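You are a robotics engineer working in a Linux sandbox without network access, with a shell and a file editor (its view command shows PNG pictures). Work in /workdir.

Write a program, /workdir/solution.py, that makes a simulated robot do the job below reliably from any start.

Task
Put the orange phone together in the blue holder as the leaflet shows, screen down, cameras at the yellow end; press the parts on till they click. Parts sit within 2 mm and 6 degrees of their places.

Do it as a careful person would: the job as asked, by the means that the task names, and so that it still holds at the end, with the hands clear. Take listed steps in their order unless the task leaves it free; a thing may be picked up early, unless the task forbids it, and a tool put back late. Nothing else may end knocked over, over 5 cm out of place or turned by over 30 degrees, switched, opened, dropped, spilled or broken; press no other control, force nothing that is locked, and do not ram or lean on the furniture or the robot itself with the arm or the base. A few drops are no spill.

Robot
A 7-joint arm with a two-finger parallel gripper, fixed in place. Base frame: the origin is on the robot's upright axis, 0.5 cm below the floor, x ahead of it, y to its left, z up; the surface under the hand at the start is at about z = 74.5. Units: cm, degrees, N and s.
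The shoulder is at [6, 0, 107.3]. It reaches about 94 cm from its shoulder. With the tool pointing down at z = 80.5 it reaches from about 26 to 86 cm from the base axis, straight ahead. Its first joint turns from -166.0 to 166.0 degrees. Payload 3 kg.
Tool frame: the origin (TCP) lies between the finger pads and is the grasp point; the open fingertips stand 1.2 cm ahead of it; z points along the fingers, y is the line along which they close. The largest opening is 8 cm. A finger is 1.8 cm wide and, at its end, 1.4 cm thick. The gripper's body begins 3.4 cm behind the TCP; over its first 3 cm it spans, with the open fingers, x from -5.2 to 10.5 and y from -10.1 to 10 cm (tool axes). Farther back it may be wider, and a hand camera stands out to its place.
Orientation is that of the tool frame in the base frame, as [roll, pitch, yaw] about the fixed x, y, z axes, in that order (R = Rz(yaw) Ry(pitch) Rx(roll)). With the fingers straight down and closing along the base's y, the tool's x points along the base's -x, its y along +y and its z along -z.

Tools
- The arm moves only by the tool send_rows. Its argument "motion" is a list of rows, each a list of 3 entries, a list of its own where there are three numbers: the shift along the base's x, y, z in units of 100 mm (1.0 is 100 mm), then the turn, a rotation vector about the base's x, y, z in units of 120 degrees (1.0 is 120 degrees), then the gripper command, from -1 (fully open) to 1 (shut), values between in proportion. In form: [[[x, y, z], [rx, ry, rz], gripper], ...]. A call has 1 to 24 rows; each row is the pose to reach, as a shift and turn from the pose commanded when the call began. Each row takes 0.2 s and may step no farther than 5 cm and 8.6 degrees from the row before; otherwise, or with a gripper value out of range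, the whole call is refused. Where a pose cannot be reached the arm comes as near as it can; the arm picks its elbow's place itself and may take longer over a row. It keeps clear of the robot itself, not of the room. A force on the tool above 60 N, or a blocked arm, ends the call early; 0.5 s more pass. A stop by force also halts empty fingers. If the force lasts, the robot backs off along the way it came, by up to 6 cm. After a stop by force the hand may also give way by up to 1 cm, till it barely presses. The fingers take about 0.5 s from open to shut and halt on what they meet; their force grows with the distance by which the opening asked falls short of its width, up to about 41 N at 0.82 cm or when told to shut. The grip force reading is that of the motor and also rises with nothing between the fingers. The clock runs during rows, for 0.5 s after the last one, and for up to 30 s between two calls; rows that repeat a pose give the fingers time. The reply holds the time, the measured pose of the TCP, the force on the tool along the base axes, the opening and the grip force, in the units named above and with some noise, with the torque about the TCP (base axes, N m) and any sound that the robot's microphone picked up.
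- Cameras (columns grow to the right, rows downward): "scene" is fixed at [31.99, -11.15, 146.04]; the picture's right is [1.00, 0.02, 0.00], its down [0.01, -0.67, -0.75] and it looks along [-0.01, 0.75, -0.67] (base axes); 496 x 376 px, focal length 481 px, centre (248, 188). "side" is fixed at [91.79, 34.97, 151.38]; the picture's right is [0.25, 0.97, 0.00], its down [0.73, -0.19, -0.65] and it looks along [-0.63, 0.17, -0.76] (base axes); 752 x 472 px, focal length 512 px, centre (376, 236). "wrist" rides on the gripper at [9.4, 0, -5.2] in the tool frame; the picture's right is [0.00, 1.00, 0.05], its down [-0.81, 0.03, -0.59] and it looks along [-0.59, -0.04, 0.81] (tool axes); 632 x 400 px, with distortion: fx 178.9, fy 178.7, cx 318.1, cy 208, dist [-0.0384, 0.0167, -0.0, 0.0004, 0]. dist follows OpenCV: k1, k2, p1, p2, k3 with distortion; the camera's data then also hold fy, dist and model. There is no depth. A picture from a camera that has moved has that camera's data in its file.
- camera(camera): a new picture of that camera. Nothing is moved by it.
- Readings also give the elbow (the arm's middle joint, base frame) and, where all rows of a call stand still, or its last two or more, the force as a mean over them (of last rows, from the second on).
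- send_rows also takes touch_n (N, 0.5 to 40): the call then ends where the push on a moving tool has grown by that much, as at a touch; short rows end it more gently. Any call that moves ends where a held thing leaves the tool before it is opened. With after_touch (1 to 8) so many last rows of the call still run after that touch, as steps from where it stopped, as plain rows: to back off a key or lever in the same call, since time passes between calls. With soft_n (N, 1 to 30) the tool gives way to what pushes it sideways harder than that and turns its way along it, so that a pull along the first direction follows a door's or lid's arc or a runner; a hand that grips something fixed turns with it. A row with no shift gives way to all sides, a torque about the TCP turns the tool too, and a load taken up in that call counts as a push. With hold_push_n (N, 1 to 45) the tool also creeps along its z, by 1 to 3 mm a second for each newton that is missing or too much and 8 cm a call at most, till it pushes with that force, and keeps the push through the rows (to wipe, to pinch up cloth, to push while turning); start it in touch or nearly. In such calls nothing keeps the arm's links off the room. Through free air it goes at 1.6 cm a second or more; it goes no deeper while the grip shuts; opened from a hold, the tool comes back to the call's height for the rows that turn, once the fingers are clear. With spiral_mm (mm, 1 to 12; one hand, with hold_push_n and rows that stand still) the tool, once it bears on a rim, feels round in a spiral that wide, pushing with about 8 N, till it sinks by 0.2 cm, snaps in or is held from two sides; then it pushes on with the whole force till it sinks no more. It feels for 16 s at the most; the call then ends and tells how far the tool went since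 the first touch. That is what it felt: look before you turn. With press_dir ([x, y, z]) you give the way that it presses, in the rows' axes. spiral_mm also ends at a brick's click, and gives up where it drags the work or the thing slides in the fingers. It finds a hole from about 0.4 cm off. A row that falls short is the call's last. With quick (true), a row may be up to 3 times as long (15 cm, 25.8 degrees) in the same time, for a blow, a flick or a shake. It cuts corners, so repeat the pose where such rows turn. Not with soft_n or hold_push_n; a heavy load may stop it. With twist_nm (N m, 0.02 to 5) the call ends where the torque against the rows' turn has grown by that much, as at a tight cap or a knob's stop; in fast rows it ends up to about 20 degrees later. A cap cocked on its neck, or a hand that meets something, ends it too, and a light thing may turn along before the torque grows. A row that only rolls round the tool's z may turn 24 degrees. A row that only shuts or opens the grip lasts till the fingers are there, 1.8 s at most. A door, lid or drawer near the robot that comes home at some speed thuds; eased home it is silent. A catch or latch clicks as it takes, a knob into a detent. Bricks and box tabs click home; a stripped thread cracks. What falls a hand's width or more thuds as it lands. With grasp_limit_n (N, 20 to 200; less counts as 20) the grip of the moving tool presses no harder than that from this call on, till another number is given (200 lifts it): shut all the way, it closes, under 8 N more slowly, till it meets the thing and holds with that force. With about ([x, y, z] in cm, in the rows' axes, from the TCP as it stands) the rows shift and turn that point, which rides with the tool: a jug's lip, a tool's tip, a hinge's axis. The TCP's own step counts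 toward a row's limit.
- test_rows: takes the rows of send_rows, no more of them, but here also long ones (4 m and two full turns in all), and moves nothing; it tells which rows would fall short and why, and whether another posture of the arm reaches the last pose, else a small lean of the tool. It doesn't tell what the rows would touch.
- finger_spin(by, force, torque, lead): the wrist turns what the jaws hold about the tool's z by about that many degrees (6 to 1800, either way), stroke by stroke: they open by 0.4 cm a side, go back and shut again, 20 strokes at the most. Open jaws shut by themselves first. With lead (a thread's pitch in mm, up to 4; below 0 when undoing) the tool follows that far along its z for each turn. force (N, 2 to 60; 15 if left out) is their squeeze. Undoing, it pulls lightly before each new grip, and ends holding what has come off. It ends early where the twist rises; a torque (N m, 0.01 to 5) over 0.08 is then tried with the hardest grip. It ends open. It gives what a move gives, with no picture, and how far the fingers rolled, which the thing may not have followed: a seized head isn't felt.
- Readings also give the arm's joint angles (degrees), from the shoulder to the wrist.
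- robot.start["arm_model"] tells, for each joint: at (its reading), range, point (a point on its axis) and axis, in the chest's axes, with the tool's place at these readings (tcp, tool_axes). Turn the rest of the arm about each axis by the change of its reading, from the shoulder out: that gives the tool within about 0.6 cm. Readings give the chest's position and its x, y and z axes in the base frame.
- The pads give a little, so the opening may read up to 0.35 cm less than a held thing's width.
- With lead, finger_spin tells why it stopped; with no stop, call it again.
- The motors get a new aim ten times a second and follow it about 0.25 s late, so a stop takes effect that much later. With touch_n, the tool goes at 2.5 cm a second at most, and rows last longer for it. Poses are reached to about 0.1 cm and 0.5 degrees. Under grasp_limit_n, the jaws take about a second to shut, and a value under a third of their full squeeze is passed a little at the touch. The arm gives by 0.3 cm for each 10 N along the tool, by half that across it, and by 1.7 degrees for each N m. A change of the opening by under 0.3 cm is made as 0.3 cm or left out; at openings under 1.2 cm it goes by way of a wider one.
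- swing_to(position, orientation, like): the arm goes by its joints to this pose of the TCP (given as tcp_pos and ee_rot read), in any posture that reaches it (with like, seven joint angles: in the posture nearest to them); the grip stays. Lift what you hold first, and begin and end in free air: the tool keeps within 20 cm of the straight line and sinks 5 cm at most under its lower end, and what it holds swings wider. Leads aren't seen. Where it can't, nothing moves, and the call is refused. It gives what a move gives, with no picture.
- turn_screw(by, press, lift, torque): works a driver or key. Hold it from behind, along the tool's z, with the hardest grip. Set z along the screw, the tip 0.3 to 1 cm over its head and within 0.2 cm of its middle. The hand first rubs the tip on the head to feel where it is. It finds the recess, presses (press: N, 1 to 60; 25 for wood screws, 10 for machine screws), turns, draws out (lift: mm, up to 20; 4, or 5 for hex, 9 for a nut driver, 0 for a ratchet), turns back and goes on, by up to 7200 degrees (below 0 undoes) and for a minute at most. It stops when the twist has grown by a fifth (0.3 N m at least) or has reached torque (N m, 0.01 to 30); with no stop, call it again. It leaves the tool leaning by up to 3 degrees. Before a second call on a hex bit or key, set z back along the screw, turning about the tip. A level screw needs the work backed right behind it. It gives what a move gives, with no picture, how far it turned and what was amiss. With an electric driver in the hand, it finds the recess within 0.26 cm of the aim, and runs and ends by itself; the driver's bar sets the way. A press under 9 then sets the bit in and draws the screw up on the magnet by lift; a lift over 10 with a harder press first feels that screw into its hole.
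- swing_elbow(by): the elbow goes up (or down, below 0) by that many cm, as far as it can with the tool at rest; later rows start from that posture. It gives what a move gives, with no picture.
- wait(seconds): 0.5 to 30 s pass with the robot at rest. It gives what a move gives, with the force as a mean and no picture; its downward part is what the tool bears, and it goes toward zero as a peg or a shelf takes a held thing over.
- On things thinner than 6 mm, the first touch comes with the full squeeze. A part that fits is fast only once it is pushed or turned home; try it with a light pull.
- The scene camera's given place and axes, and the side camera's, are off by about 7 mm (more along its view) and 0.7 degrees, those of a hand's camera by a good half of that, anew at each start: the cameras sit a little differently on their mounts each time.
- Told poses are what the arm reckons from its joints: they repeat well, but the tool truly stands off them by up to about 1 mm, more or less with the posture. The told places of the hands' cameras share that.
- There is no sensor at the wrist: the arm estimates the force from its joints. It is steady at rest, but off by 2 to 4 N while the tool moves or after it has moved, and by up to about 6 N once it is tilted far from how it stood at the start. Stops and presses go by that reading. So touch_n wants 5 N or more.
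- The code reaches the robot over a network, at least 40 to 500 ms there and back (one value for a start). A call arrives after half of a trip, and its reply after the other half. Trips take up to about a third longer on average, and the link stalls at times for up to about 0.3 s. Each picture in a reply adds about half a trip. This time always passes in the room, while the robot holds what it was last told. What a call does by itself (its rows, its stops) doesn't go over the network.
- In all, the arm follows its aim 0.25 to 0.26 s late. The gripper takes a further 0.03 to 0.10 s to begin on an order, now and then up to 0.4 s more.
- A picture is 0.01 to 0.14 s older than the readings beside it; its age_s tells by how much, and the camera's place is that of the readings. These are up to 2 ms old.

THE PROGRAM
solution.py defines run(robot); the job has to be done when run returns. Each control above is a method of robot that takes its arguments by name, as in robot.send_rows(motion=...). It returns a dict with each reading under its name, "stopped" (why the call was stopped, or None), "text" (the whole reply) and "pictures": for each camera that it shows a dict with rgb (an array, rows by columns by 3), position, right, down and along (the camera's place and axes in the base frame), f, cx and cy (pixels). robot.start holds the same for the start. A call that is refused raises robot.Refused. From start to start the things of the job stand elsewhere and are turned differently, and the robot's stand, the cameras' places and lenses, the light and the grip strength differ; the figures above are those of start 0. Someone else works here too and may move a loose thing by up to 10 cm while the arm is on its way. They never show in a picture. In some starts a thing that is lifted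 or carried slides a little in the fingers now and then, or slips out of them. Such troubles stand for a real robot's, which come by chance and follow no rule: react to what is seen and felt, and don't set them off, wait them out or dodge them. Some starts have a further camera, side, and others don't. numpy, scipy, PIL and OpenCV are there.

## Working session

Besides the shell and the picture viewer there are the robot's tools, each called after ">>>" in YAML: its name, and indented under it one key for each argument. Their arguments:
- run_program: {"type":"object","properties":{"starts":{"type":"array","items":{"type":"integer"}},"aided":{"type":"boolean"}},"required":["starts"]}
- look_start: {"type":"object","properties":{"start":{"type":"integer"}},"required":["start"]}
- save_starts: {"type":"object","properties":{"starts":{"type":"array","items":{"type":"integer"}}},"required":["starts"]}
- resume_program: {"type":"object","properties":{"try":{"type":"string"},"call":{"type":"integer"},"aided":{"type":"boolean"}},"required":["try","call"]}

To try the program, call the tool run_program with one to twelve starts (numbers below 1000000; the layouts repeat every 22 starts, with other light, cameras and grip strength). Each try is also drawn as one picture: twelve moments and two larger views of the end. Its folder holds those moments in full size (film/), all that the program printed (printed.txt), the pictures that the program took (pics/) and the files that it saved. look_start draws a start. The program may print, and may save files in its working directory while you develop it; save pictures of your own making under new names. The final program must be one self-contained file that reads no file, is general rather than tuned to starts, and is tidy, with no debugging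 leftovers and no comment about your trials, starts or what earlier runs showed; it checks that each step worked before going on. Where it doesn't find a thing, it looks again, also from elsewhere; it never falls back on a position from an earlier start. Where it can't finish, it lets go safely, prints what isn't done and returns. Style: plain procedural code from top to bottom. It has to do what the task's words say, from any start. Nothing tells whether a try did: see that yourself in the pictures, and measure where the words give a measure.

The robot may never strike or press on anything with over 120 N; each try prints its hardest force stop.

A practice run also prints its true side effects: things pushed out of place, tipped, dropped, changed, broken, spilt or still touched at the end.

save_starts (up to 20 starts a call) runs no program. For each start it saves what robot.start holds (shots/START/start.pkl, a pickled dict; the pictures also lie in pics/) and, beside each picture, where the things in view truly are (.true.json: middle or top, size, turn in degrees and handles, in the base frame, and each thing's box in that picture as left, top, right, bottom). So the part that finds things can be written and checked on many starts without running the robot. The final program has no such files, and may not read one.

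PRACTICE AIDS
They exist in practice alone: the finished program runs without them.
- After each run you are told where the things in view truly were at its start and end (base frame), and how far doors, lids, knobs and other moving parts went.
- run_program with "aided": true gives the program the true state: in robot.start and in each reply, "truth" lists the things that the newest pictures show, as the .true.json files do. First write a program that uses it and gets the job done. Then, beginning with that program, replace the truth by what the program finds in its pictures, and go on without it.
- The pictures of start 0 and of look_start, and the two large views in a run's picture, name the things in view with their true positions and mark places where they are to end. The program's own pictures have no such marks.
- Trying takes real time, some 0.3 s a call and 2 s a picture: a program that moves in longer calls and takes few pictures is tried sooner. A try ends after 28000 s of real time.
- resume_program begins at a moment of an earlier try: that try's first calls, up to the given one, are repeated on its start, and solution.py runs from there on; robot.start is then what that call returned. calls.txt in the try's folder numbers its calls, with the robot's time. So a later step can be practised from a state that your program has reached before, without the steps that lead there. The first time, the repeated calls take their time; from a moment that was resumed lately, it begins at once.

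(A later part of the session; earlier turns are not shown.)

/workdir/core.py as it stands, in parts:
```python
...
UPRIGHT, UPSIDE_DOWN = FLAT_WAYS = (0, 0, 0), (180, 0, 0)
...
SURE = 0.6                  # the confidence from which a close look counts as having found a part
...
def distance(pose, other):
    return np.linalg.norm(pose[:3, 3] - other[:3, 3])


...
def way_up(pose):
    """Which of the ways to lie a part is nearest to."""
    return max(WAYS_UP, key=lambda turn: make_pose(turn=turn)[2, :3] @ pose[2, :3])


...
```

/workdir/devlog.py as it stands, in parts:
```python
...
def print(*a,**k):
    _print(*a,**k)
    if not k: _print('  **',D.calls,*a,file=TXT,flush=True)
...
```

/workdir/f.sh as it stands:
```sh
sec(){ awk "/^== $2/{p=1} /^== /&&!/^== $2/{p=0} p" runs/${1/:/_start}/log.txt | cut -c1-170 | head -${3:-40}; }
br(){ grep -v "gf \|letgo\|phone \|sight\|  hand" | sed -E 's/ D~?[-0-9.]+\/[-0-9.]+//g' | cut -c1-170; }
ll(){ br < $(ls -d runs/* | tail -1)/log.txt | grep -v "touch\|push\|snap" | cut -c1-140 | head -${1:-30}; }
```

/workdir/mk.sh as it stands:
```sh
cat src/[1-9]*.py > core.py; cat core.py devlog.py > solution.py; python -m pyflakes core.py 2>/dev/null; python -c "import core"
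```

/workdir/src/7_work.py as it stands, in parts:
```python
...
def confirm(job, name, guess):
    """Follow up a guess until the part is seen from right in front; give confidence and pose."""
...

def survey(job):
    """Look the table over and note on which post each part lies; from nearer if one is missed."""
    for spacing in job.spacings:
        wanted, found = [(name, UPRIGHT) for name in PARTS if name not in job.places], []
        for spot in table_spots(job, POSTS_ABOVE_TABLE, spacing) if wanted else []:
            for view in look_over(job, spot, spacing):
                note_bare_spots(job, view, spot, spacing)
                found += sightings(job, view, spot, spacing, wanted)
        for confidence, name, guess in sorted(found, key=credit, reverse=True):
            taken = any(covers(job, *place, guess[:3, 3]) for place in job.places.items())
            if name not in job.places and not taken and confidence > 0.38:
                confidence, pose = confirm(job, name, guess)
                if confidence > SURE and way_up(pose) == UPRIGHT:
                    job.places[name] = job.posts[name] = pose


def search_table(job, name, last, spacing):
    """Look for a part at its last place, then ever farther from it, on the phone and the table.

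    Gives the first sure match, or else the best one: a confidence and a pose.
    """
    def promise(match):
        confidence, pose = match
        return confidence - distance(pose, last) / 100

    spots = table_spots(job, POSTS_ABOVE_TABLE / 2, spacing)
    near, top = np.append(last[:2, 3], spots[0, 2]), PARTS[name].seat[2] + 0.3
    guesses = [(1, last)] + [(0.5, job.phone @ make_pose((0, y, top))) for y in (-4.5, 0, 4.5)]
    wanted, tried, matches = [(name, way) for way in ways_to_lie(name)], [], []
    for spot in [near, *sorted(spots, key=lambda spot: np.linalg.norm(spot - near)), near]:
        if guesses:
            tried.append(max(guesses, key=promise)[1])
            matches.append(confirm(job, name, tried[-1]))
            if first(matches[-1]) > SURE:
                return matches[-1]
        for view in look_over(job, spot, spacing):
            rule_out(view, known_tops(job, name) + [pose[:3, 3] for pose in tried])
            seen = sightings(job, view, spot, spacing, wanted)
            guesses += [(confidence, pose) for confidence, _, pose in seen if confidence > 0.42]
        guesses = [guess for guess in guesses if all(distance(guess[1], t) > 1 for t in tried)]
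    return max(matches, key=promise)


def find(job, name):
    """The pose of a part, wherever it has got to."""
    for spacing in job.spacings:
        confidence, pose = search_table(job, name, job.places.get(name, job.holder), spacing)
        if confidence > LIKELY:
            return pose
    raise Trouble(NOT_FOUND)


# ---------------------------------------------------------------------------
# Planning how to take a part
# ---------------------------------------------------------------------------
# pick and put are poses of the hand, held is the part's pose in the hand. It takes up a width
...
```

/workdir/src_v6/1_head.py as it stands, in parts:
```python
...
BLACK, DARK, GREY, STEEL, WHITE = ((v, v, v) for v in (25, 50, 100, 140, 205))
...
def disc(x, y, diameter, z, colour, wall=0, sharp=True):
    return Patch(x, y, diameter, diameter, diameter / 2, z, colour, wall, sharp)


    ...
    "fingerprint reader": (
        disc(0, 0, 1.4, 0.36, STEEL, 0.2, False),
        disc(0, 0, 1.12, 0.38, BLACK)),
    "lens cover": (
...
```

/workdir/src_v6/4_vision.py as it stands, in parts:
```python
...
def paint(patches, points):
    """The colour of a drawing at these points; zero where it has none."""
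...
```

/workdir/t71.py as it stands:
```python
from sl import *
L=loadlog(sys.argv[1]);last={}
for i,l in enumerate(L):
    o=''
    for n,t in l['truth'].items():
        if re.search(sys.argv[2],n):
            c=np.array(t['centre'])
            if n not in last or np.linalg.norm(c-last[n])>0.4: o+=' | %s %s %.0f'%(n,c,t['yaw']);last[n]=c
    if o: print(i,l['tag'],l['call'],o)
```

```bash
cd /workdir; grep -n "unknown" src/*.py; grep -n -A14 "^def rule_out" src/*.py | cut -d- -f3- | cut -c1-110; grep -A52 "^def search(" src/4_vision.py; grep -A32 "^def locate" src/4_vision.py; grep -c SHOVE runs/081*/log.txt
```

```text
src/4_vision.py:21:        unknown=np.ones(image.shape[:2], np.float32),
src/4_vision.py:66:        cv2.circle(view.unknown, np.int32(np.round(project(view, point))), round(radius), 0, -1)
src/4_vision.py:216:    allowed = sample(view.unknown, pixels[margin:-margin, margin:-margin]) if way != UPRIGHT else 1
src/4_vision.py:62:def rule_out(view, points):
    """Mark the pixels round these points: what is there is known not to be an overturned part."""
    for point in points:
        radius = 0.45 * view.focal[0] / np.linalg.norm(point - view.pose[:3, 3])
        cv2.circle(view.unknown, np.int32(np.round(project(view, point))), round(radius), 0, -1)


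def outline(patch, spacing):
    """Points round a patch, and the outward normal at each."""
    points, normals = [], []
    half = np.array([patch.width, patch.length]) / 2 - patch.radius
    for side in range(4):
        out, along = direction(90 * side), direction(90 * side + 90)
        depth, span = half[side % 2], half[1 - side % 2]
        count = int(2 * span / spacing)
def search(view, name, scale, plane, radius, way=UPRIGHT, turn=90):
    """The best match (score up to 1, pose) for a thing that lies in the x-y plane of a pose.

    It is within radius of that pose and, lengthwise, turned from it by no more than turn.
    """
    drawing, (cell, looks) = drawing_of(name, way), templates(name, way)
    margin = looks[0][1].shape[-1] // 2
    grid = square_grid(radius / scale + margin * cell, cell) * scale
    pixels = project(view, apply(plane, grid + scale * face_of(drawing)))
    fine = sample(view.image, cv2.resize(pixels, None, fx=2, fy=2))
    tones = shades(cv2.resize(fine, pixels.shape[:2], interpolation=cv2.INTER_AREA))
    seen = cv2.erode(np.float32(sample(view.clear, pixels) > 0.99), None)
    allowed = sample(view.unknown, pixels[margin:-margin, margin:-margin]) if way != UPRIGHT else 1
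    tone_weight = 0.5 if way == UPRIGHT or np.ptp(drawing[0].colour) else 0
    edges = edge_field(tones) * seen
    tones = np.moveaxis(tones - np.float32([tones[..., 0].mean(), 0, 0]), -1, 0)
    size = [fft.next_fast_len(len(grid), True)] * 2
    spectra = fft.rfft2(np.concatenate(
        [edges, tones, [(edges ** 2).sum(0), (tones ** 2).sum(0), seen]]), size)
    count = len(grid) - 2 * margin
    best = (0, plane)
    for yaw, look in looks:
        if abs(wrap(yaw, 180)) > turn:
            continue
        kernel = np.conj(fft.rfft2(np.float32(look), size))
        both = spectra[:7] * kernel
        sums = [both[:2].sum(0), both[2:5].sum(0), both[5], both[6],
                spectra[2] * kernel[6], spectra[7] * kernel[6]]
        edge, tone, edge_power, tone_power, brightness, visible = (
            fft.irfft2(np.array(sums), size)[:, :count, :count])
        area = np.count_nonzero(look[6])
        edge /= np.sqrt(np.maximum(edge_power, 0) + 0.01 * area)
        tone /= np.sqrt(np.maximum(tone_power - brightness ** 2 / area, 0) + 0.002 * area)
        scores = (edge + tone_weight * (tone - edge)) * (visible > 0.85 * area) * allowed
        row, column = np.unravel_index(scores.argmax(), scores.shape)
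        if scores[row, column] > best[0]:
            best = scores[row, column], plane @ level_pose(grid[row + margin, column + margin], yaw)
    return best


@lru_cache(None)
def edge_model(patches):
    """Points on a drawing's sharp edges: place, normal, wall height and colour step inward."""
    found = []
    for index, patch in enumerate(patches):
        if not patch.sharp:
            continue
        points, normals = outline(patch, np.clip((patch.width + patch.length) / 30, 0.08, 0.2))
        inner, outer = points - 0.02 * normals, points + 0.02 * normals
        beside = paint(patches, outer)
        steps = unit(shades(np.float32(patch.colour)) - shades(beside))
        steps[~beside.any(-1)] = 0
        keep = ~paint(patches[index + 1:], inner).any(-1) & (beside != patch.colour).any(-1)
def locate(views, name, way, scale, place, tilted):
    """The best match in two views for a part that lies this way up, level or tilted, near a place.

    Gives its merit, which also counts the pattern on the top, a confidence up to 1, and the pose
    of the plane on which it rests.
    """
    if tilted:
        guesses = [find_tilt(views, name, way, scale, place)] * 2
    else:
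        _, guesses = search_both(views, name, way, scale, level_pose(place[:3, 3]), 2.5)
    matches = [search(view, name, scale, guess, 0.8, way) for view, guess in zip(views, guesses)]
    changes = [np.eye(4)]
    if way not in FLAT_WAYS or PARTS[name].period == 360:
        changes += [level_pose((0, 0, 0), 180)]
    if DRAWINGS[name][0].length > 4 * DRAWINGS[name][0].width:
        changes += [level_pose((0, along, 0)) for along in (-0.4, 0.4)]
    drawing, tilt, results = drawing_of(name, way), 10 if tilted else 1, []
    for (score, guess), change in product(matches, changes):
        share, pose = fit(views, drawing, scale, guess @ change, (0.3, 0.3, 0.3, tilt, tilt, 6))
        part = pose @ lying(name, way, scale)[0]
        pattern = sum(likeness(view, name, scale, part) - 0.2 for view in views
                      if shows_pattern(name, way) or relative(part, view.pose)[2, 3] > 1) / 2
        if len(DRAWINGS[name]) == 1:
            pattern = 0.15 * (way == UPRIGHT)
        results.append(((score + share) / 2 + pattern, (score + share) / 2, pose))
    return max(results, key=first)
runs/081_start4013/log.txt:2
runs/081_start4019/log.txt:0
runs/081_start4020/log.txt:0
runs/081_start4021/log.txt:0
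runs/081_start4022/log.txt:1
runs/081_start4023/log.txt:0
runs/081_start4024/log.txt:0
runs/081_start4025/log.txt:0
runs/081_start4026/log.txt:11
```

```bash
cd /workdir && python - <<'E'
p='src/7_work.py';s=open(p).read()
a='''    """Look the table over and note on which post each part lies; from nearer if one is missed."""
    for spacing in job.spacings:
'''
b='''    """Look the table over and note on which post each part lies; from nearer if one is missed."""
    job.places = {name: job.places[name] for name in job.mounted}
    for spacing in job.spacings:
'''
assert a in s;s=s.replace(a,b)
a='''    """The pose of a part, wherever it has got to."""
    for spacing in job.spacings:
'''
b='''    """The pose of a part, wherever it has got to.

    If it has left its place untouched, others may have too, so all are looked for anew.
    """
    if name in job.places and job.places[name] is job.posts.get(name):
        confidence, pose = confirm(job, name, job.places[name])
        if confidence > SURE and way_up(pose) == UPRIGHT and distance(pose, job.places[name]) < 2:
            return pose
        survey(job)
    for spacing in job.spacings:
'''
assert a in s;s=s.replace(a,b)
a='''search_table(job, name, job.places.get(name, job.holder), spacing)'''
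b='''search_table(job, name, last, spacing)'''
assert a in s;s=s.replace(a,b)
a='''        survey(job)
    for spacing in job.spacings:
'''
b='''        survey(job)
    last = job.places.get(name, job.posts.get(name, job.holder))
    for spacing in job.spacings:
'''
assert a in s;s=s.replace(a,b)
open(p,'w').write(s)
E
cat mr.sh rs.py; sh mr.sh 081:4026 "flex strip" 8
```

```text
# usage: sh mr.sh run key [count]  -> solution.py that resumes and mounts count parts
sh mk.sh && python rs.py "$1" "$2" >> solution.py && cat >> solution.py <<EOT
def resume(robot):
    job=restore(robot)
    if not hasattr(job,'table'):
        job.table=job.holder[2,3]-2.24*job.scale
    if not hasattr(job,'catches'): job.catches=sum(PARTS[n].catch for n in job.mounted)
    if not hasattr(job,'view_to_spare'):
        pic=robot.r.camera(camera='wrist')['pictures']['wrist'];job.view_to_spare=max(np.degrees(np.arctan(pic['cy']/pic['f']))-tilt_of(relative(job.pose,camera_pose(pic)))+4,0);print('spare',job.view_to_spare)
    job.spacings=getattr(job,'spacings',np.array([11,7.7]))
    if not hasattr(job,'lookout'): h=np.clip(bearing(job,job.holder[:3,3]),-30,85);job.lookout=hand_pose(job.shoulder+50*direction(h)-(0,0,5),h)
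    job.holding=None;job.shoves=[];job.failed_places=[];job.bare_spots=BARE;job.failed_grips=getattr(job,'failed_grips',[])
    if not hasattr(job,'posts'): job.posts=dict(job.places)
    try:
        for name in list(PARTS)[len(job.mounted):][:${3:-1}]: mount(job,name)
    except (Trouble,robot.Refused) as t: print("FAILED",t)
    move(job,raised(job.pose,10))
EOT
# usage: rs.py rundir partname  -> prints a prelude restoring job state
import sys,pickle,base64,glob
d=glob.glob('runs/'+sys.argv[1].replace(':','_start')+('' if ':' in sys.argv[1] else '*'))[0]
c,b=pickle.load(open(d+'/states.pkl','rb'))[int(sys.argv[2]) if sys.argv[2].isdigit() else sys.argv[2]]
import numpy as np,zlib
B=pickle.load(open(d+'/states.pkl','rb')).get('bare')
if B is None: B=next((a[4] for a in pickle.load(open('set.pkl','rb')) if a[0]==sys.argv[1]),np.zeros((0,3)))
B=np.int16(np.round(np.float32(B)*5));B=B[np.argsort(-B[:,2])];B=B[np.unique(B[:,:2],axis=0,return_index=True)[1]]
print(f'''
import zlib,base64
BARE=np.frombuffer(zlib.decompress(base64.b64decode({base64.b64encode(zlib.compress(B.tobytes()))!r})),np.int16).reshape(-1,3)/5
def restore(robot):
    import base64
    job=SimpleNamespace(**pickle.loads(base64.b64decode({base64.b64encode(b)!r})),robot=robot,reading=robot.start)
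    if 'tcp_pos' in robot.start: job.pose=tool_pose(robot.start)
    D.calls={c};D.job=job
    return job
''');print(d,'call',c,file=sys.stderr)
runs/081_start4026 call 342
```

>>> resume_program:
  try: "081_start4026"
  call: 342
  aided: true

```text
start 4026: the program ran to its end; ended at 1731 s after 471 calls; force stops 0; side effects: none; picture: runs/082_start4026/film.png
truly, at the start (base frame, cm): screen frame middle [27.0, 75.8, 76.6], turned 157.0 degrees; orange flex strip middle [51.1, 50.2, 76.4], turned -69.0 degrees; green main board middle [53.8, 58.1, 76.2], turned 125.0 degrees; blue charge board middle [44.6, 54.4, 76.4], turned 123.0 degrees; black earpiece middle [58.2, 47.9, 76.3], turned -71.0 degrees; silver memory module middle [48.0, 43.3, 76.2], turned 104.0 degrees; copper heat spreader middle [62.0, 37.6, 76.2], turned 129.0 degrees; large black camera middle [55.1, 40.1, 76.4], turned -81.0 degrees; small gold camera middle [52.8, 45.0, 76.4], turned 104.0 degrees; round vibration motor middle [56.9, 35.4, 76.3], turned -69.0 degrees; white loudspeaker middle [60.6, 42.1, 76.3], turned -63.0 degrees; yellow-edged battery middle [16.3, 82.6, 76.5], turned 158.0 degrees; charging coil middle [13.9, 73.4, 76.4], turned -13.0 degrees; orange back shell middle [5.0, 79.5, 76.6], turned 176.0 degrees; lens cover middle [49.6, 37.8, 76.3], turned 98.0 degrees; round fingerprint reader middle [51.5, 33.2, 76.3], turned -69.0 degrees
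truly, at the end (base frame, cm): screen frame middle [36.2, 66.1, 77.3], turned -37.0 degrees; orange flex strip middle [34.6, 66.0, 77.8], turned -52.0 degrees; green main board middle [38.9, 69.7, 77.4], turned -37.0 degrees; blue charge board middle [32.8, 61.6, 77.5], turned -37.0 degrees; black earpiece middle [41.0, 69.7, 77.8], turned -36.0 degrees; silver memory module middle [39.7, 68.4, 77.7], turned 143.0 degrees; copper heat spreader middle [37.6, 70.0, 77.7], turned 143.0 degrees; large black camera middle [38.2, 71.8, 77.8], turned -36.0 degrees; small gold camera middle [39.5, 70.8, 77.8], turned 143.0 degrees; round vibration motor middle [31.4, 62.3, 77.7], turned -32.0 degrees; white loudspeaker middle [34.0, 60.4, 77.8], turned -37.0 degrees; yellow-edged battery middle [16.5, 82.5, 76.5], turned 158.0 degrees; charging coil middle [14.1, 73.4, 76.4], turned -13.0 degrees; orange back shell middle [5.3, 79.5, 76.6], turned 176.0 degrees; lens cover middle [50.3, 41.3, 76.3], turned 118.0 degrees; round fingerprint reader middle [53.7, 37.7, 76.3], turned -49.0 degrees
```

```bash
cd /workdir; python t68.py 082; cat t68.py; python t71.py 082:4026 flex; . ./f.sh; grep -c "^survey" runs/082_start4026/log.txt
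```

```text
082_start4026 s1.06 h large1>p large2 [-11   2 -15  10]
1
from sl import *
import collections
C=collections.Counter();N=0
for d in sorted(sum([glob.glob('runs/%s*'%a) for a in sys.argv[1:]],[])):
    try: L=loadlog(d)
    except Exception: continue
    t=open(d+'/printed.txt').read()
    if 'DROP' in t: continue
    o=[];p=None;k=collections.Counter()
    for i,l in enumerate(L):
        n='flex strip';k[l['tag']]+=1
        if n in l.get('mounted',[]) and TN[n] in l['truth'] and 'screen frame' in l['truth'] and 'battery' not in l['mounted']:
            t=l['truth'][TN[n]];f=l['truth']['screen frame']
            m=(np.subtract(t['centre'],f['centre'])@l['phone'][:3,:3]-l['scale']*np.array(PARTS[n].seat))[:2]*10
            e=np.array([*m,wrap(t['yaw']-f['yaw'],180),t['tilt']]);tag=l['tag'][:7]+str(k[l['tag']])
            if p is not None and (np.abs(e-p)>(2.5,2.5,1.5,1.5)).any(): o.append('%s>%s %s'%(pt,tag,e.round().astype(int)))
            p=e;pt=tag
    N+=p is not None
    if o: print(d[5:],'s%.2f'%L[-1]['scale'],' | '.join(o[:4]))
print(N)
0 p flex strip 346  | orange flex strip [47.4 53.4 76.4] -49
38 h flex strip 468  | orange flex strip [35.4 65.1 78.9] -36
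39 l flex strip 505  | orange flex strip [35.4 65.1 77.6] -37
55 p large camera 677  | orange flex strip [34.6 66.  77.8] -51
1
```

```bash
cd /workdir && . ./f.sh; sec 082:4026 "large camera" 30; python t68.py 081; python sl.py 082:4026 52,54,55
```

```text
== large camera call 641 t 1459.0 q3 2.4
  phone 52 -0.4 0.1 -0.02 share 0.57
  loc 53  U1.24/0.93 D0.04/0.17 x0.40/0.28 y0.36/0.28 (54.54 45.35 76.02) 28.4 tilt 0   T[54.5, 45.3] -61/0 z[76.0, 76.7]
  take 661 off 0.9 -0.4 0.5 open 1.23/1.38 lean 0 wrist -15
  hand 54  | 0.50 y0.5 r1.3 | 0.50 y0.9 r1.0 (38.06 71.91 78.81) -36.7  T[38.0, 71.9] -37/0 z[78.8, 79.5]
  letgo 669 0.0 0.2 2.1 [1.5, -0.6, 1.9]
   gf [(1.26, 31.3), (1.38, 1.1), (1.78, 0.0), (1.78, 0.1)]
  phone 55 0.3 0.2 0.06 share 0.52
  seat large camera: 0.96/0.66 0.7 -0.1 1.1 -1.4 T 0.5 -0.2 0.0 0
  touch 680 1.2 lean 0
    ! 685 ['heard: snap'] (37.98 71.92 79.30) -126.3
  push 687  10/1:0.9 17/1:0.7 23/2:0.3 29/3:-0.0 35/1:-0.9 42/2:-1.0 1/1:0.7
081_start4019 s1.03 p vibra2>l flex 4 [-1  0  2  3] | l flex 4>p batte1 [0 0 0 0]
081_start4026 s1.06 h large1>p large2 [-1  1 -3  2] | h small1>p small2 [-1  0 -2  4] | p small2>p small3 [-1  0 -2  1] | p small3>p louds1 [-1  0 -1  4]
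9
```

View /workdir/v/a.png

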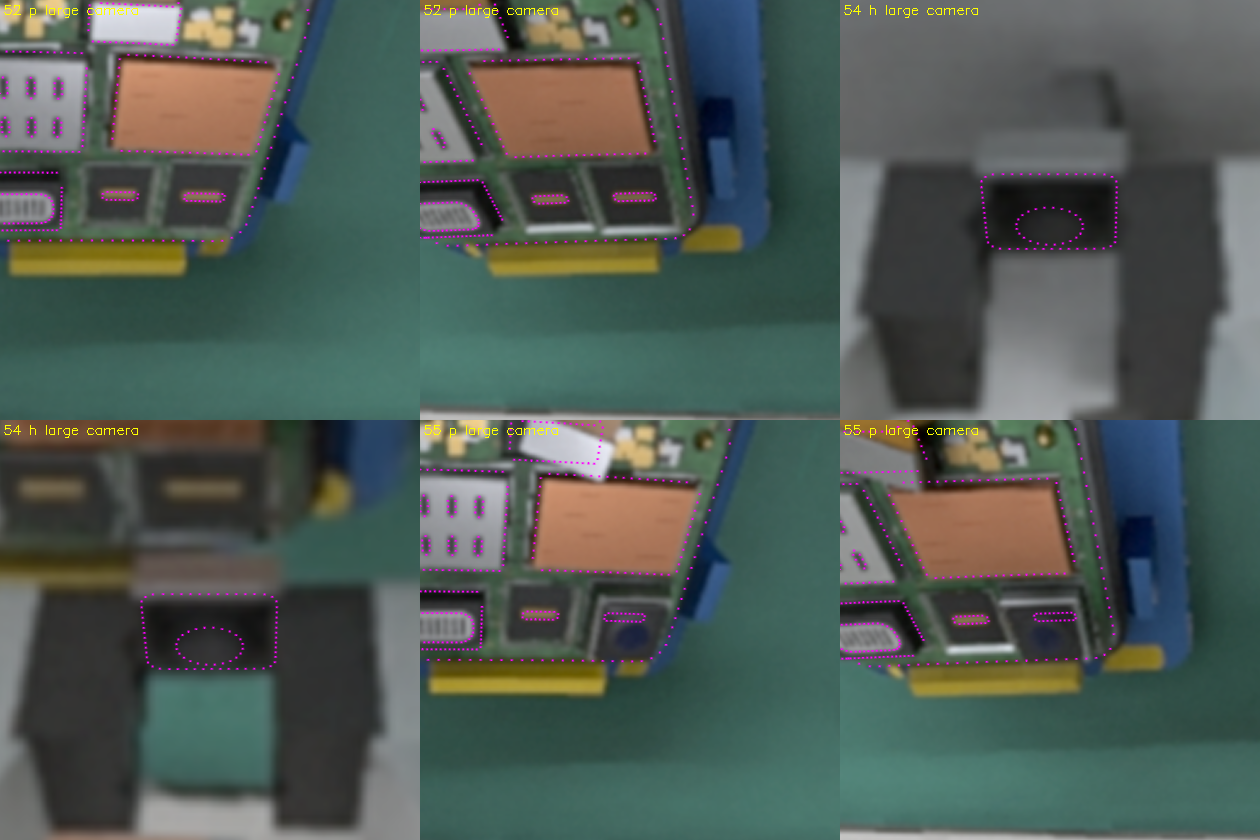

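```bash
cd /workdir && . ./f.sh; sec 081:4026 "fingerprint" 3000 | grep "(26\.[3-8]" | grep loc | cut -c1-135 | sed -n 5,16p; python sl.py 081:4026 106,217,223,233; grep -B1 -A62 "^def lying" src/4_vision.py
```

```text
  loc 217  U0.29/0.43 D0.64/0.62 x0.40/0.33 y0.39/0.32 U~0.70/0.51 D~0.64/0.62 (26.57 64.62 74.91) 0.0 tilt 180   T[26.5, 64.6] 133/180
  loc 223  U0.21/0.39 D0.57/0.59 x0.33/0.30 y0.37/0.34 U~0.91/0.69 D~0.57/0.59 (26.57 64.66 74.80) -0.9 tilt 19   T[26.5, 64.6] 133/180
  loc 225  U0.22/0.36 D0.54/0.56 x0.38/0.35 y0.39/0.36 U~0.79/0.60 D~0.54/0.55 (26.55 64.61 74.81) 0.5 tilt 22   T[26.5, 64.6] 133/180 
  loc 227  U0.16/0.30 D0.51/0.53 x0.40/0.33 y0.40/0.33 U~0.72/0.55 D~0.51/0.53 (26.56 64.49 74.83) 1.4 tilt 26   T[26.5, 64.6] 133/180 
  loc 228  U0.06/0.32 D0.51/0.53 x0.30/0.26 y0.39/0.35 U~0.65/0.55 D~0.51/0.53 (26.54 64.51 74.89) 5.2 tilt 24   T[26.5, 64.6] 133/180 
  loc 229  U0.04/0.32 D0.51/0.53 x0.33/0.34 y0.38/0.35 U~0.62/0.56 D~0.51/0.53 (26.52 64.48 74.82) 4.6 tilt 19   T[26.5, 64.6] 133/180 
  loc 233  U0.27/0.25 D0.25/0.23 x0.38/0.34 y0.41/0.38 U~0.76/0.65 D~0.34/0.36 (26.55 64.73 74.75) 2.5 tilt 15   T[26.5, 64.6] 133/180 
  loc 234  U0.16/0.35 D0.51/0.53 x0.30/0.27 y0.29/0.25 U~0.63/0.56 D~0.51/0.53 (26.53 64.54 74.82) 4.2 tilt 23   T[26.5, 64.6] 133/180 
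  loc 235  U0.17/0.37 D0.51/0.53 x0.32/0.29 y0.39/0.32 U~0.68/0.58 D~0.32/0.34 (26.62 64.60 74.73) 1.2 tilt 17   T[26.5, 64.6] 133/180 
  loc 237  U0.02/0.14 D0.28/0.26 x0.18/0.15 y0.16/0.13 U~0.67/0.54 D~0.35/0.33 (26.54 64.51 74.79) 10.4 tilt 17   T[26.5, 64.6] 133/180
  loc 238  U0.12/0.36 D0.51/0.53 x0.37/0.32 y0.39/0.36 U~0.71/0.60 D~0.51/0.53 (26.57 64.62 74.87) 8.1 tilt 21   T[26.5, 64.6] 133/180 
  loc 239  U0.18/0.38 D0.50/0.52 x0.38/0.35 y0.41/0.39 U~0.75/0.60 D~0.35/0.37 (26.55 64.63 74.81) 9.6 tilt 18   T[26.5, 64.6] 133/180 

def lying(name, turn, scale=1.0):
    """For a part that is turned over like this: its pose on the ground, and its size as it lies."""
    size = scale * size_of(name)
    turned = np.abs(apply(make_pose(turn=turn), size))
    return make_pose((0, 0, turned[2] / 2), turn) @ make_pose((0, 0, -size[2] / 2)), turned


def ways_to_lie(name):
    """The ways up in which a part can rest and that can be told apart."""
    return [way for way in WAYS_UP[:4] if lying(name, way)[1][2] < 4
            and (way != UPSIDE_DOWN or len(DRAWINGS[name]) > 1)]


def period_of(name, way):
    """The turn after which a thing that lies this way up looks the same again."""
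    if way not in FLAT_WAYS:
        return 180
    return PARTS[name].period if name in PARTS else 360


def way_up(pose):
    """Which of the ways to lie a part is nearest to."""
    return max(WAYS_UP, key=lambda turn: make_pose(turn=turn)[2, :3] @ pose[2, :3])


@lru_cache(None)
def templates(name, way):
    """The cell size at which a thing is searched for, and its looks at every turn."""
    radius = radius_of(name)
    cell = 0.07 if radius < 1.5 else 0.12 if radius < 4 else 0.22
    grid = square_grid(1.3 * radius + 2 * cell, cell)
    size = len(grid)
    fine = square_grid((3 * size - 1) / 2 * cell / 3, cell / 3)
    period = period_of(name, way)
    looks = []
    for yaw in np.arange(0, period, 10 if radius < 2.5 else 5):
        colours = paint(drawing_of(name, way), apply(level_pose((0, 0, 0), -yaw), fine))
        inside = np.float32(colours.any(-1))
        colours[inside == 0] = GREY
        inside, colours = (cv2.resize(cv2.GaussianBlur(image, (0, 0), 1.5), (size, size),
                                      interpolation=cv2.INTER_AREA) for image in (inside, colours))
        body, reach = np.float32(inside > 0.7), np.float32(inside > 0.01)
        tones = shades(colours)
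        edges = edge_field(tones) * reach
        tones[..., 0] -= tones[body > 0, 0].mean()
        tones = np.moveaxis(tones, -1, 0) * body
        layers = [*edges / np.linalg.norm(edges), *tones / np.linalg.norm(tones), reach, body]
        looks.append((wrap(yaw, period), np.float16(layers)))
    return cell, looks


def search(view, name, scale, plane, radius, way=UPRIGHT, turn=90):
    """The best match (score up to 1, pose) for a thing that lies in the x-y plane of a pose.

    It is within radius of that pose and, lengthwise, turned from it by no more than turn.
    """
    drawing, (cell, looks) = drawing_of(name, way), templates(name, way)
    margin = looks[0][1].shape[-1] // 2
    grid = square_grid(radius / scale + margin * cell, cell) * scale
    pixels = project(view, apply(plane, grid + scale * face_of(drawing)))
    fine = sample(view.image, cv2.resize(pixels, None, fx=2, fy=2))
    tones = shades(cv2.resize(fine, pixels.shape[:2], interpolation=cv2.INTER_AREA))
    seen = cv2.erode(np.float32(sample(view.clear, pixels) > 0.99), None)
```

View /workdir/v/a.png

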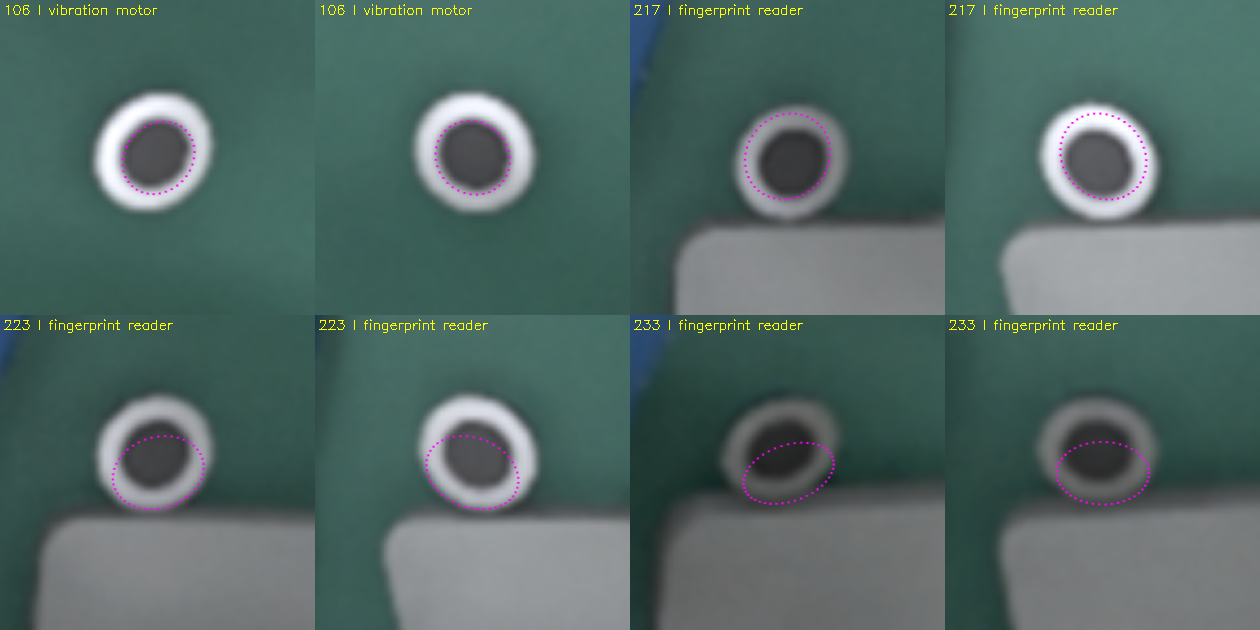

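```bash
cd /workdir && grep -B3 -A48 "^def size_of" src/4_vision.py; grep -A12 "^def shows_pattern" src/*.py | cut -d- -f2-; grep -A26 "^def likeness" src/4_vision.py; cat t69.py
```

```text
    return np.hypot(DRAWINGS[name][0].width, DRAWINGS[name][0].length) / 2


def size_of(name):
    """The size of the box round a part."""
    return np.max([(2 * abs(patch.x) + patch.width, 2 * abs(patch.y) + patch.length, patch.z)
                   for patch in DRAWINGS[name]], 0)


def lying(name, turn, scale=1.0):
    """For a part that is turned over like this: its pose on the ground, and its size as it lies."""
    size = scale * size_of(name)
    turned = np.abs(apply(make_pose(turn=turn), size))
    return make_pose((0, 0, turned[2] / 2), turn) @ make_pose((0, 0, -size[2] / 2)), turned


def ways_to_lie(name):
    """The ways up in which a part can rest and that can be told apart."""
    return [way for way in WAYS_UP[:4] if lying(name, way)[1][2] < 4
            and (way != UPSIDE_DOWN or len(DRAWINGS[name]) > 1)]


def period_of(name, way):
    """The turn after which a thing that lies this way up looks the same again."""
    if way not in FLAT_WAYS:
        return 180
    return PARTS[name].period if name in PARTS else 360


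def way_up(pose):
    """Which of the ways to lie a part is nearest to."""
    return max(WAYS_UP, key=lambda turn: make_pose(turn=turn)[2, :3] @ pose[2, :3])


@lru_cache(None)
def templates(name, way):
    """The cell size at which a thing is searched for, and its looks at every turn."""
    radius = radius_of(name)
    cell = 0.07 if radius < 1.5 else 0.12 if radius < 4 else 0.22
    grid = square_grid(1.3 * radius + 2 * cell, cell)
    size = len(grid)
    fine = square_grid((3 * size - 1) / 2 * cell / 3, cell / 3)
    period = period_of(name, way)
    looks = []
    for yaw in np.arange(0, period, 10 if radius < 2.5 else 5):
        colours = paint(drawing_of(name, way), apply(level_pose((0, 0, 0), -yaw), fine))
        inside = np.float32(colours.any(-1))
        colours[inside == 0] = GREY
        inside, colours = (cv2.resize(cv2.GaussianBlur(image, (0, 0), 1.5), (size, size),
                                      interpolation=cv2.INTER_AREA) for image in (inside, colours))
        body, reach = np.float32(inside > 0.7), np.float32(inside > 0.01)
        tones = shades(colours)
src/4_vision.py:def shows_pattern(name, way):
    """Whether the pattern of a part's top is to be seen from above when it lies this way up."""
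    return way == UPRIGHT or (way == UPSIDE_DOWN and len(drawing_of(name, way)) > 1)


def face_of(drawing):
    """The middle of the face on which most of a drawing's pattern lies."""
    return np.array([0, 0, next(patch.z for patch in drawing if patch.sharp)])


def radius_of(name):
    return np.hypot(DRAWINGS[name][0].width, DRAWINGS[name][0].length) / 2

def likeness(view, name, scale, pose):
    """How well the pattern on a part's top agrees with a view, from -1 to 1."""
    grid, inside, drawn = face_model(name)
    pixels = project(view, apply(pose, grid * scale))
    weight = inside * sample(view.clear, pixels)

    def blurred(tones, blur):
        return (cv2.GaussianBlur(tones * weight[..., None], (0, 0), blur)
                / (cv2.GaussianBlur(weight, (0, 0), blur)[..., None] + 1e-6))

    def details(tones):
        return unit(((blurred(tones, 1) - blurred(tones, 6)) * weight[..., None]).ravel())

    return details(drawn) @ details(shades(sample(view.image, pixels)))


def faintest_side(views, patch, scale, pose):
    """The contrast across the one of a patch's four sides that shows least."""
    points, normals = outline(patch, 0.05)
    sides = np.array([normals @ direction(yaw) > 0.7 for yaw in range(0, 360, 90)])
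    places = apply(pose, scale * np.array([points - 0.1 * normals, points + 0.1 * normals]))
    steps = [np.subtract(*shades(sample(view.image, project(view, places)))) for view in views]
    return (np.linalg.norm(sides @ steps, axis=-1).max(0) / sides.sum(1)).min()


def search_both(views, name, way, scale, plane, radius, turn=90):
    """Search two views. Gives the mean score, and each match moved to where the two rays meet."""
from sl import *
import core
def ins(r,i,L={}):
    if r not in L: L.clear();L[r]=loadlog(r),pickle.load(open('runs/'+r.replace(':','_start')+'/states.pkl','rb'))
    l=L[r][0][i];S=L[r][1];n=l['name'];job=SimpleNamespace(**pickle.loads(S[n][1]));job.shoves=[];job.failed_places=[];job.bare_spots=np.float32(S.get('bare',np.zeros((0,3))))
    core.look_closely=lambda *a:views(l);ex=[];old=core.explanations
    def e(*a): r=old(*a);ex.extend('%s%s%.2f/%.2f'%('UDxy'[WAYS_UP.index(w)],'~'*a[-1],m,c) for w,(m,c,_) in zip(a[3],r));return r
    core.explanations=e;c,P=core.inspect(job,n,level_pose(l['args'][1]),0);core.explanations=old
    T=l['truth'].get(TN[n]);print(r,i,n[:6],*ex,'-> %.2f'%c,P[:3,3].round(1),'tilt %.0f'%np.degrees(np.arccos(P[2,2].clip(-1,1))),T and (T['centre'],T['tilt']),flush=True)
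if __name__=='__main__':
    for a in sys.argv[1:]:
        r,I=a.rsplit(':',1)
        for i in I.split(','): ins(r,int(i))
```

```bash
cd /workdir && grep -B2 -A32 "^def drawing_of" src/4_vision.py; grep -B1 -A12 "^def face_model" src/4_vision.py; grep -n "likeness(\|face_model(" src/*.py; cat > t74.py <<'E'
import re,glob,sys,numpy as np
# records in which a part was inspected near its true place, by true tilt
name=sys.argv[1];o={}
for d in sorted(glob.glob('runs/0[5-9]*')):
    try: T=open(d+'/log.txt').read()
    except: continue
    for sec in T.split('\n== ')[1:]:
        if not sec.startswith(name): continue
        for m in re.finditer(r'loc (\d+) .*?\(([-\d.]+) ([-\d.]+) [-\d.]+\) \S+ tilt (\d+).*T\[([-\d.]+), ([-\d.]+)\] \S+/(\d+)',sec):
            i,x,y,t,X,Y,Tt=map(float,m.groups())
            if np.hypot(x-X,y-Y)<1.5 and Tt>8: o.setdefault(d[5:].replace('_start',':'),[]).append('%d:%d/%d'%(i,t,Tt))
for k,v in o.items(): print(k,*v[:8])
E
python t74.py fingerprint
```

```text
@lru_cache(None)
def drawing_of(name, way):
    """The drawing of a thing that lies this way up. All faces but the top are plain."""
    if way == UPRIGHT:
        return DRAWINGS[name]
    (body, *rest), (turned, _), tops = DRAWINGS[name], lying(name, way), []
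    blocks = [patch for patch in rest
              if patch.wall and not paint([body], np.array([patch.x, patch.y])).any()]
    for patch in (body, *blocks, *(patch for patch in rest if patch in SHELL_HOLES)):
        x, y, z = apply(turned, (patch.x, patch.y, patch.z - patch.wall / 2))
        size = np.abs(turned[:3, :3]).round() @ (patch.width, patch.length, max(patch.wall, 0.06))
        tops.append(Patch(x, y, *size[:2], patch.radius * (way == UPSIDE_DOWN), z + size[2] / 2,
                          patch.colour))
    return tuple(tops)


def shows_pattern(name, way):
    """Whether the pattern of a part's top is to be seen from above when it lies this way up."""
    return way == UPRIGHT or (way == UPSIDE_DOWN and len(drawing_of(name, way)) > 1)


def face_of(drawing):
    """The middle of the face on which most of a drawing's pattern lies."""
    return np.array([0, 0, next(patch.z for patch in drawing if patch.sharp)])


def radius_of(name):
    return np.hypot(DRAWINGS[name][0].width, DRAWINGS[name][0].length) / 2


def size_of(name):
    """The size of the box round a part."""
    return np.max([(2 * abs(patch.x) + patch.width, 2 * abs(patch.y) + patch.length, patch.z)
                   for patch in DRAWINGS[name]], 0)
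@lru_cache(None)
def face_model(name):
    """A grid of points on a part's top, which of them belong to it, and its shades there."""
    grid = square_grid(1.3 * radius_of(name), radius_of(name) / 40)
    grid[..., 2] = paint([patch._replace(colour=patch.z) for patch in DRAWINGS[name]], grid)[..., 0]
    colours = paint(DRAWINGS[name], grid)
    return grid, cv2.erode(np.float32(colours.any(-1)), None), shades(colours)


def likeness(view, name, scale, pose):
    """How well the pattern on a part's top agrees with a view, from -1 to 1."""
    grid, inside, drawn = face_model(name)
    pixels = project(view, apply(pose, grid * scale))
    weight = inside * sample(view.clear, pixels)
src/4_vision.py:386:def face_model(name):
src/4_vision.py:394:def likeness(view, name, scale, pose):
src/4_vision.py:396:    grid, inside, drawn = face_model(name)
src/4_vision.py:471:        pattern = sum(likeness(view, name, scale, part) - 0.2 for view in views
081:4026 210:32/146 211:54/146 213:15/145 215:42/145 217:180/180 223:19/180 225:22/180 227:26/180
```

```bash
cd /workdir && python - <<'E'
p='src/1_head.py';s=open(p).read()
a='''        disc(0, 0, 1.4, 0.36, STEEL, 0.2, False),
'''
b=a+'''        disc(0, 0, 0.9, 0.15, BLACK, 0.15),
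'''
assert a in s;open(p,'w').write(s.replace(a,b))
p='src/4_vision.py';s=open(p).read()
a='''    blocks = [patch for patch in rest
              if patch.wall and not paint([body], np.array([patch.x, patch.y])).any()]
'''
b='''    blocks = [patch for patch in rest if patch.wall
              and (patch.z < body.z or not paint([body], np.array([patch.x, patch.y])).any())]
'''
assert a in s;open(p,'w').write(s.replace(a,b))
E
sh mk.sh; python t69.py 081:4026:211,213,217,223,225,233
. ./f.sh; for r in 080:4010 080:4011 080:4012 080:4014 080:4016 081:4019 081:4021 081:4023 081:4024; do sec $r fingerprint 60 | grep "  loc" | cut -c1-75 | tail -1;  i=$(sec $r fingerprint 60 | grep "  loc" | tail -1 | awk '{print $2}'); python t69.py $r:$i; done
```

```text
081:4026 211 finger U0.34/0.47 D0.70/0.61 x0.05/0.02 y0.04/0.01 U~0.81/0.60 D~0.91/0.70 -> 0.70 [26.5 64.7 75.3] tilt 153 ([26.5, 64.7, 75.1], 146)
081:4026 213 finger U0.70/0.62 D0.71/0.61 x0.31/0.28 y0.26/0.23 U~0.90/0.71 D~0.95/0.72 -> 0.72 [26.5 64.7 75.3] tilt 150 ([26.5, 64.8, 75.1], 145)
081:4026 217 finger U0.32/0.45 D1.05/0.84 x0.25/0.20 y0.26/0.20 U~0.85/0.65 D~1.04/0.82 -> 0.84 [26.6 64.6 74.9] tilt 180 ([26.5, 64.6, 74.7], 180)
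081:4026 223 finger U0.48/0.53 D0.96/0.78 x0.20/0.17 y0.24/0.21 U~1.01/0.75 D~0.97/0.80 -> 0.78 [26.6 64.6 74.9] tilt 180 ([26.5, 64.6, 74.7], 180)
081:4026 225 finger U0.38/0.49 D1.03/0.83 x0.29/0.20 y0.26/0.23 U~0.93/0.70 D~1.03/0.81 -> 0.83 [26.6 64.7 74.9] tilt 180 ([26.5, 64.6, 74.7], 180)
081:4026 233 finger U0.08/0.16 D-0.26/-0.01 x0.30/0.27 y0.39/0.36 U~0.96/0.75 D~0.41/0.56 -> 0.75 [26.6 64.4 74.7] tilt 15 ([26.5, 64.6, 74.7], 180)
  loc 102  U1.55/1.09 D0.38/0.36 x0.24/0.21 y0.19/0.17 (55.82 46.97 76.20) 
080:4010 102 finger U1.57/1.10 D0.69/0.36 x-0.05/-0.02 y0.26/0.17 -> 1.10 [55.8 47.  76.2] tilt 0 ([55.8, 47.0, 76.3], 0)
  loc 96  U1.63/1.13 D-0.01/-0.03 x0.13/0.10 y0.09/0.05 (53.95 37.74 76.19)
080:4011 96 finger U1.62/1.12 D0.82/0.38 x0.21/0.17 y0.18/0.15 -> 1.12 [54.  37.7 76.2] tilt 0 ([53.9, 37.7, 76.4], 0)
  loc 97  U1.64/1.12 D0.13/0.10 x0.27/0.25 y0.29/0.26 (58.52 34.34 76.36) 4
080:4012 97 finger U1.64/1.12 D0.91/0.42 x0.03/0.01 y0.07/0.04 -> 1.12 [58.5 34.3 76.4] tilt 0 ([58.5, 34.3, 76.6], 0)
  loc 117  U1.65/1.12 D-0.00/-0.03 x0.54/0.51 y0.54/0.51 (77.87 20.35 75.03
080:4014 117 finger U1.66/1.13 D-0.35/-0.26 x0.12/0.09 y0.11/0.09 -> 1.13 [77.9 20.4 75. ] tilt 0 ([77.9, 20.4, 75.2], 0)
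  loc 114  U1.57/1.10 D-0.26/-0.28 x0.31/0.28 y0.31/0.28 (48.98 37.28 75.06
080:4016 114 finger U1.56/1.10 D-0.44/-0.26 x0.27/0.24 y0.23/0.20 -> 1.10 [49.  37.3 75.1] tilt 0 ([49.0, 37.3, 75.2], 0)
  loc 110  U1.63/1.12 D-0.03/0.09 x0.18/0.15 y0.17/0.14 (59.16 34.31 74.84)
081:4019 110 finger U1.64/1.12 D0.78/0.43 x0.32/0.17 y0.31/0.16 -> 1.12 [59.2 34.3 74.8] tilt 0 ([59.1, 34.3, 74.9], 0)
  loc 99  U1.61/1.11 D0.10/0.08 x0.25/0.29 y0.25/0.22 (47.46 -19.10 74.54) 
081:4021 99 finger U1.62/1.12 D0.64/0.25 x0.22/0.19 y0.13/0.10 -> 1.12 [ 47.5 -19.1  74.5] tilt 0 ([47.5, -19.2, 74.7], 0)
  loc 102  U1.65/1.13 D0.11/0.09 x0.57/0.55 y0.55/0.53 (54.87 -5.04 75.66) 
081:4023 102 finger U1.65/1.13 D0.62/0.34 x0.19/0.17 y0.17/0.15 -> 1.13 [54.9 -5.  75.7] tilt 0 ([54.8, -5.0, 75.8], 0)
  loc 98  U1.68/1.14 D-0.07/0.06 x0.32/0.29 y0.29/0.27 (51.65 33.84 75.47) 
081:4024 98 finger U1.68/1.14 D0.65/0.30 x0.04/0.01 y0.18/0.14 -> 1.14 [51.6 33.8 75.5] tilt 0 ([51.7, 33.9, 75.7], 0)
```

```bash
cd /workdir && cat > t75.py <<'E'
import re,glob,sys,numpy as np,collections
o=collections.defaultdict(lambda:collections.defaultdict(list))
for d in sorted(glob.glob('runs/0[5-9]*')):
    try: T=open(d+'/log.txt').read()
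    except: continue
    for sec in T.split('\n== ')[1:]:
        name=sec.split(' call')[0]
        for m in re.finditer(r'loc (\d+) .*?\(([-\d.]+) ([-\d.]+) [-\d.]+\) \S+ tilt (\d+).*T\[([-\d.]+), ([-\d.]+)\] \S+/(\d+)',sec):
            i,x,y,t,X,Y,Tt=map(float,m.groups())
            if np.hypot(x-X,y-Y)<1.5 and Tt>50: o[name]['D' if Tt>130 else 'S'].append((d[5:].replace('_start',':'),int(i),abs(t-Tt)<35))
for n,v in o.items():
    print(n,{k:'%d/%d in %d'%(sum(x[2] for x in a),len(a),len({x[0] for x in a})) for k,a in v.items()},[x[:2] for a in v.values() for x in a if not x[2]][-4:])
E
python t75.py; cat inject.py
```

```text
large camera {'D': '11/12 in 3', 'S': '10/10 in 3'} [('065:3012', 126)]
memory module {'S': '6/6 in 3', 'D': '5/5 in 1'} []
loudspeaker {'D': '7/7 in 3', 'S': '4/4 in 3'} []
vibration motor {'D': '38/48 in 7', 'S': '34/35 in 5'} [('075:3020', 1805), ('079:4008', 81), ('079:4008', 82), ('065:3014', 208)]
earpiece {'D': '11/12 in 4', 'S': '7/7 in 5'} [('075:3022', 77)]
small camera {'D': '56/57 in 6', 'S': '7/7 in 6'} [('075:3021', 119)]
lens cover {'D': '9/9 in 3', 'S': '4/15 in 1'} [('065:3010', 638), ('065:3010', 694), ('065:3010', 707), ('065:3010', 728)]
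charging coil {'D': '1/1 in 1'} []
flex strip {'S': '3/3 in 1', 'D': '24/72 in 1'} [('079:4008', 358), ('079:4008', 360), ('079:4008', 362), ('079:4008', 364)]
back shell {'D': '4/45 in 1'} [('075:3015', 303), ('075:3015', 306), ('075:3015', 310), ('075:3015', 311)]
charge board {'D': '1/1 in 1', 'S': '4/4 in 1'} []
fingerprint reader {'D': '6/109 in 1'} [('081:4026', 1105), ('081:4026', 1106), ('081:4026', 1117), ('081:4026', 1119)]

# ---- fault injection (development only) ----
import random
D.drops={};D.route=None
@hook
def h_safest_route(old,job,name,plan):
    r=old(job,name,plan);n=D.drops[name]=D.drops.get(name,0)+1
    D.route=(name,len(r)+1) if n==1 or (n==2 and random.random()<.25) else None;return r
@hook
def h_follow(old,job,poses,**k):
    if not(D.route and job.holding and len(poses)==D.route[1] and not k): return old(job,poses,**k)
    name=D.route[0];D.route=None;u=random.random()
    s=np.cumsum([0]+[distance(a,b) for a,b in zip(poses,poses[1:])]);R=3+radius_of(name)
    d=random.uniform(0,2*R) if u<.45 else s[-1]-random.uniform(0,R+4) if u<.85 else random.uniform(0,s[-1])
    i=int(np.clip(np.searchsorted(s,d),1,len(poses)-1));a=max(0,i-6)
    if a: old(job,poses[:a])
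    g=1-2*job.opening/8;o=min(1,1-2*(job.reading['opening']+.5)/8);o=max(o,-1)
    P=poses[a:i+1]+(poses[i+1:i+3]+[poses[-1]]*2)[:2]
    rows=[[list((p[:3,3]-job.pose[:3,3])/10),list(turn_between(job.pose,p)/120),g if j<len(P)-3 else o] for j,p in enumerate(P)]
    if np.linalg.norm(rows[0][1])*120>8.4: rows=[[list(np.divide(rows[0][0],2)),list(np.divide(rows[0][1],2)),g]]+rows
    job.reading=job.robot.send_rows(motion=rows);job.pose=tool_pose(job.reading);listen(job,job.reading);job.holding=None;job.opening=(1-o)*4
    raise Trouble('DROP %.0f/%.0f'%(s[i],s[-1]))
@hook
def h_mount(old,job,name):
    try: return old(job,name)
    except (Trouble,job.robot.Refused) as t:
        if radius_of(name)>2.5 and name!='charging coil': raise
        print('FAILED',name,t);job.mounted.append(name);job.catches+=1;job.failed_grips=[];job.clicks=0
```

```bash
cd /workdir && sh mk.sh && cp core.py solution.py && cat > chk.py <<'E'
import ast,builtins,re,symtable
s=open('solution.py').read();t=ast.parse(s)
top=set()
for n in t.body:
    if isinstance(n,(ast.FunctionDef,ast.ClassDef)): top.add(n.name)
    elif isinstance(n,(ast.Import,ast.ImportFrom)): top|={a.asname or a.name for a in n.names}
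    elif isinstance(n,ast.Assign): top|={x.id for g in n.targets for x in ast.walk(g) if isinstance(x,ast.Name)}
used={x.id for x in ast.walk(t) if isinstance(x,ast.Name) and isinstance(x.ctx,ast.Load)}
print('unused',top-used)
def walk(st):
    for y in st.get_symbols():
        if y.is_global() and y.is_referenced() and y.get_name() not in top and not hasattr(builtins,y.get_name()): print('undefined',st.get_name(),y.get_name())
    for c in st.get_children(): walk(c)
for c in symtable.symtable(s,'s','exec').get_children(): walk(c)
for f in [n for n in t.body if isinstance(n,ast.FunctionDef)]:
    L={x.id for x in ast.walk(f) if isinstance(x,ast.Name) and isinstance(x.ctx,ast.Load)}
    U={x.id for x in ast.walk(f) if isinstance(x,ast.Name) and isinstance(x.ctx,ast.Store)}|{a.arg for a in f.args.args}
    if U-L-{'_'}: print('unused local',f.name,U-L-{'_'})
print('long',[i for i,l in enumerate(s.split('\n')) if len(l)>100],'lines',s.count('\n'))
print(re.findall(r'.*(?:open\(|pickle|truth|print\().*',s))
E
python chk.py; cp -r src src_v7
```

```text
unused {'run'}
unused local path {'last_heading'}
long [] lines 2010
['def footprint(job, name):', '    body = apply(raised(pose, 0.2), footprint(job, name))', '    cell, held = 0.5, apply(plan.held, footprint(job, name))', '    corners = apply(plan.held, footprint(job, name))', '            print(f"{name}: {trouble}")', '            print(f"{name}: {trouble}")', '        print(f"Not done: {trouble}. Parts not in the phone: {\', \'.join(missing) or \'none\'}.")']
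```

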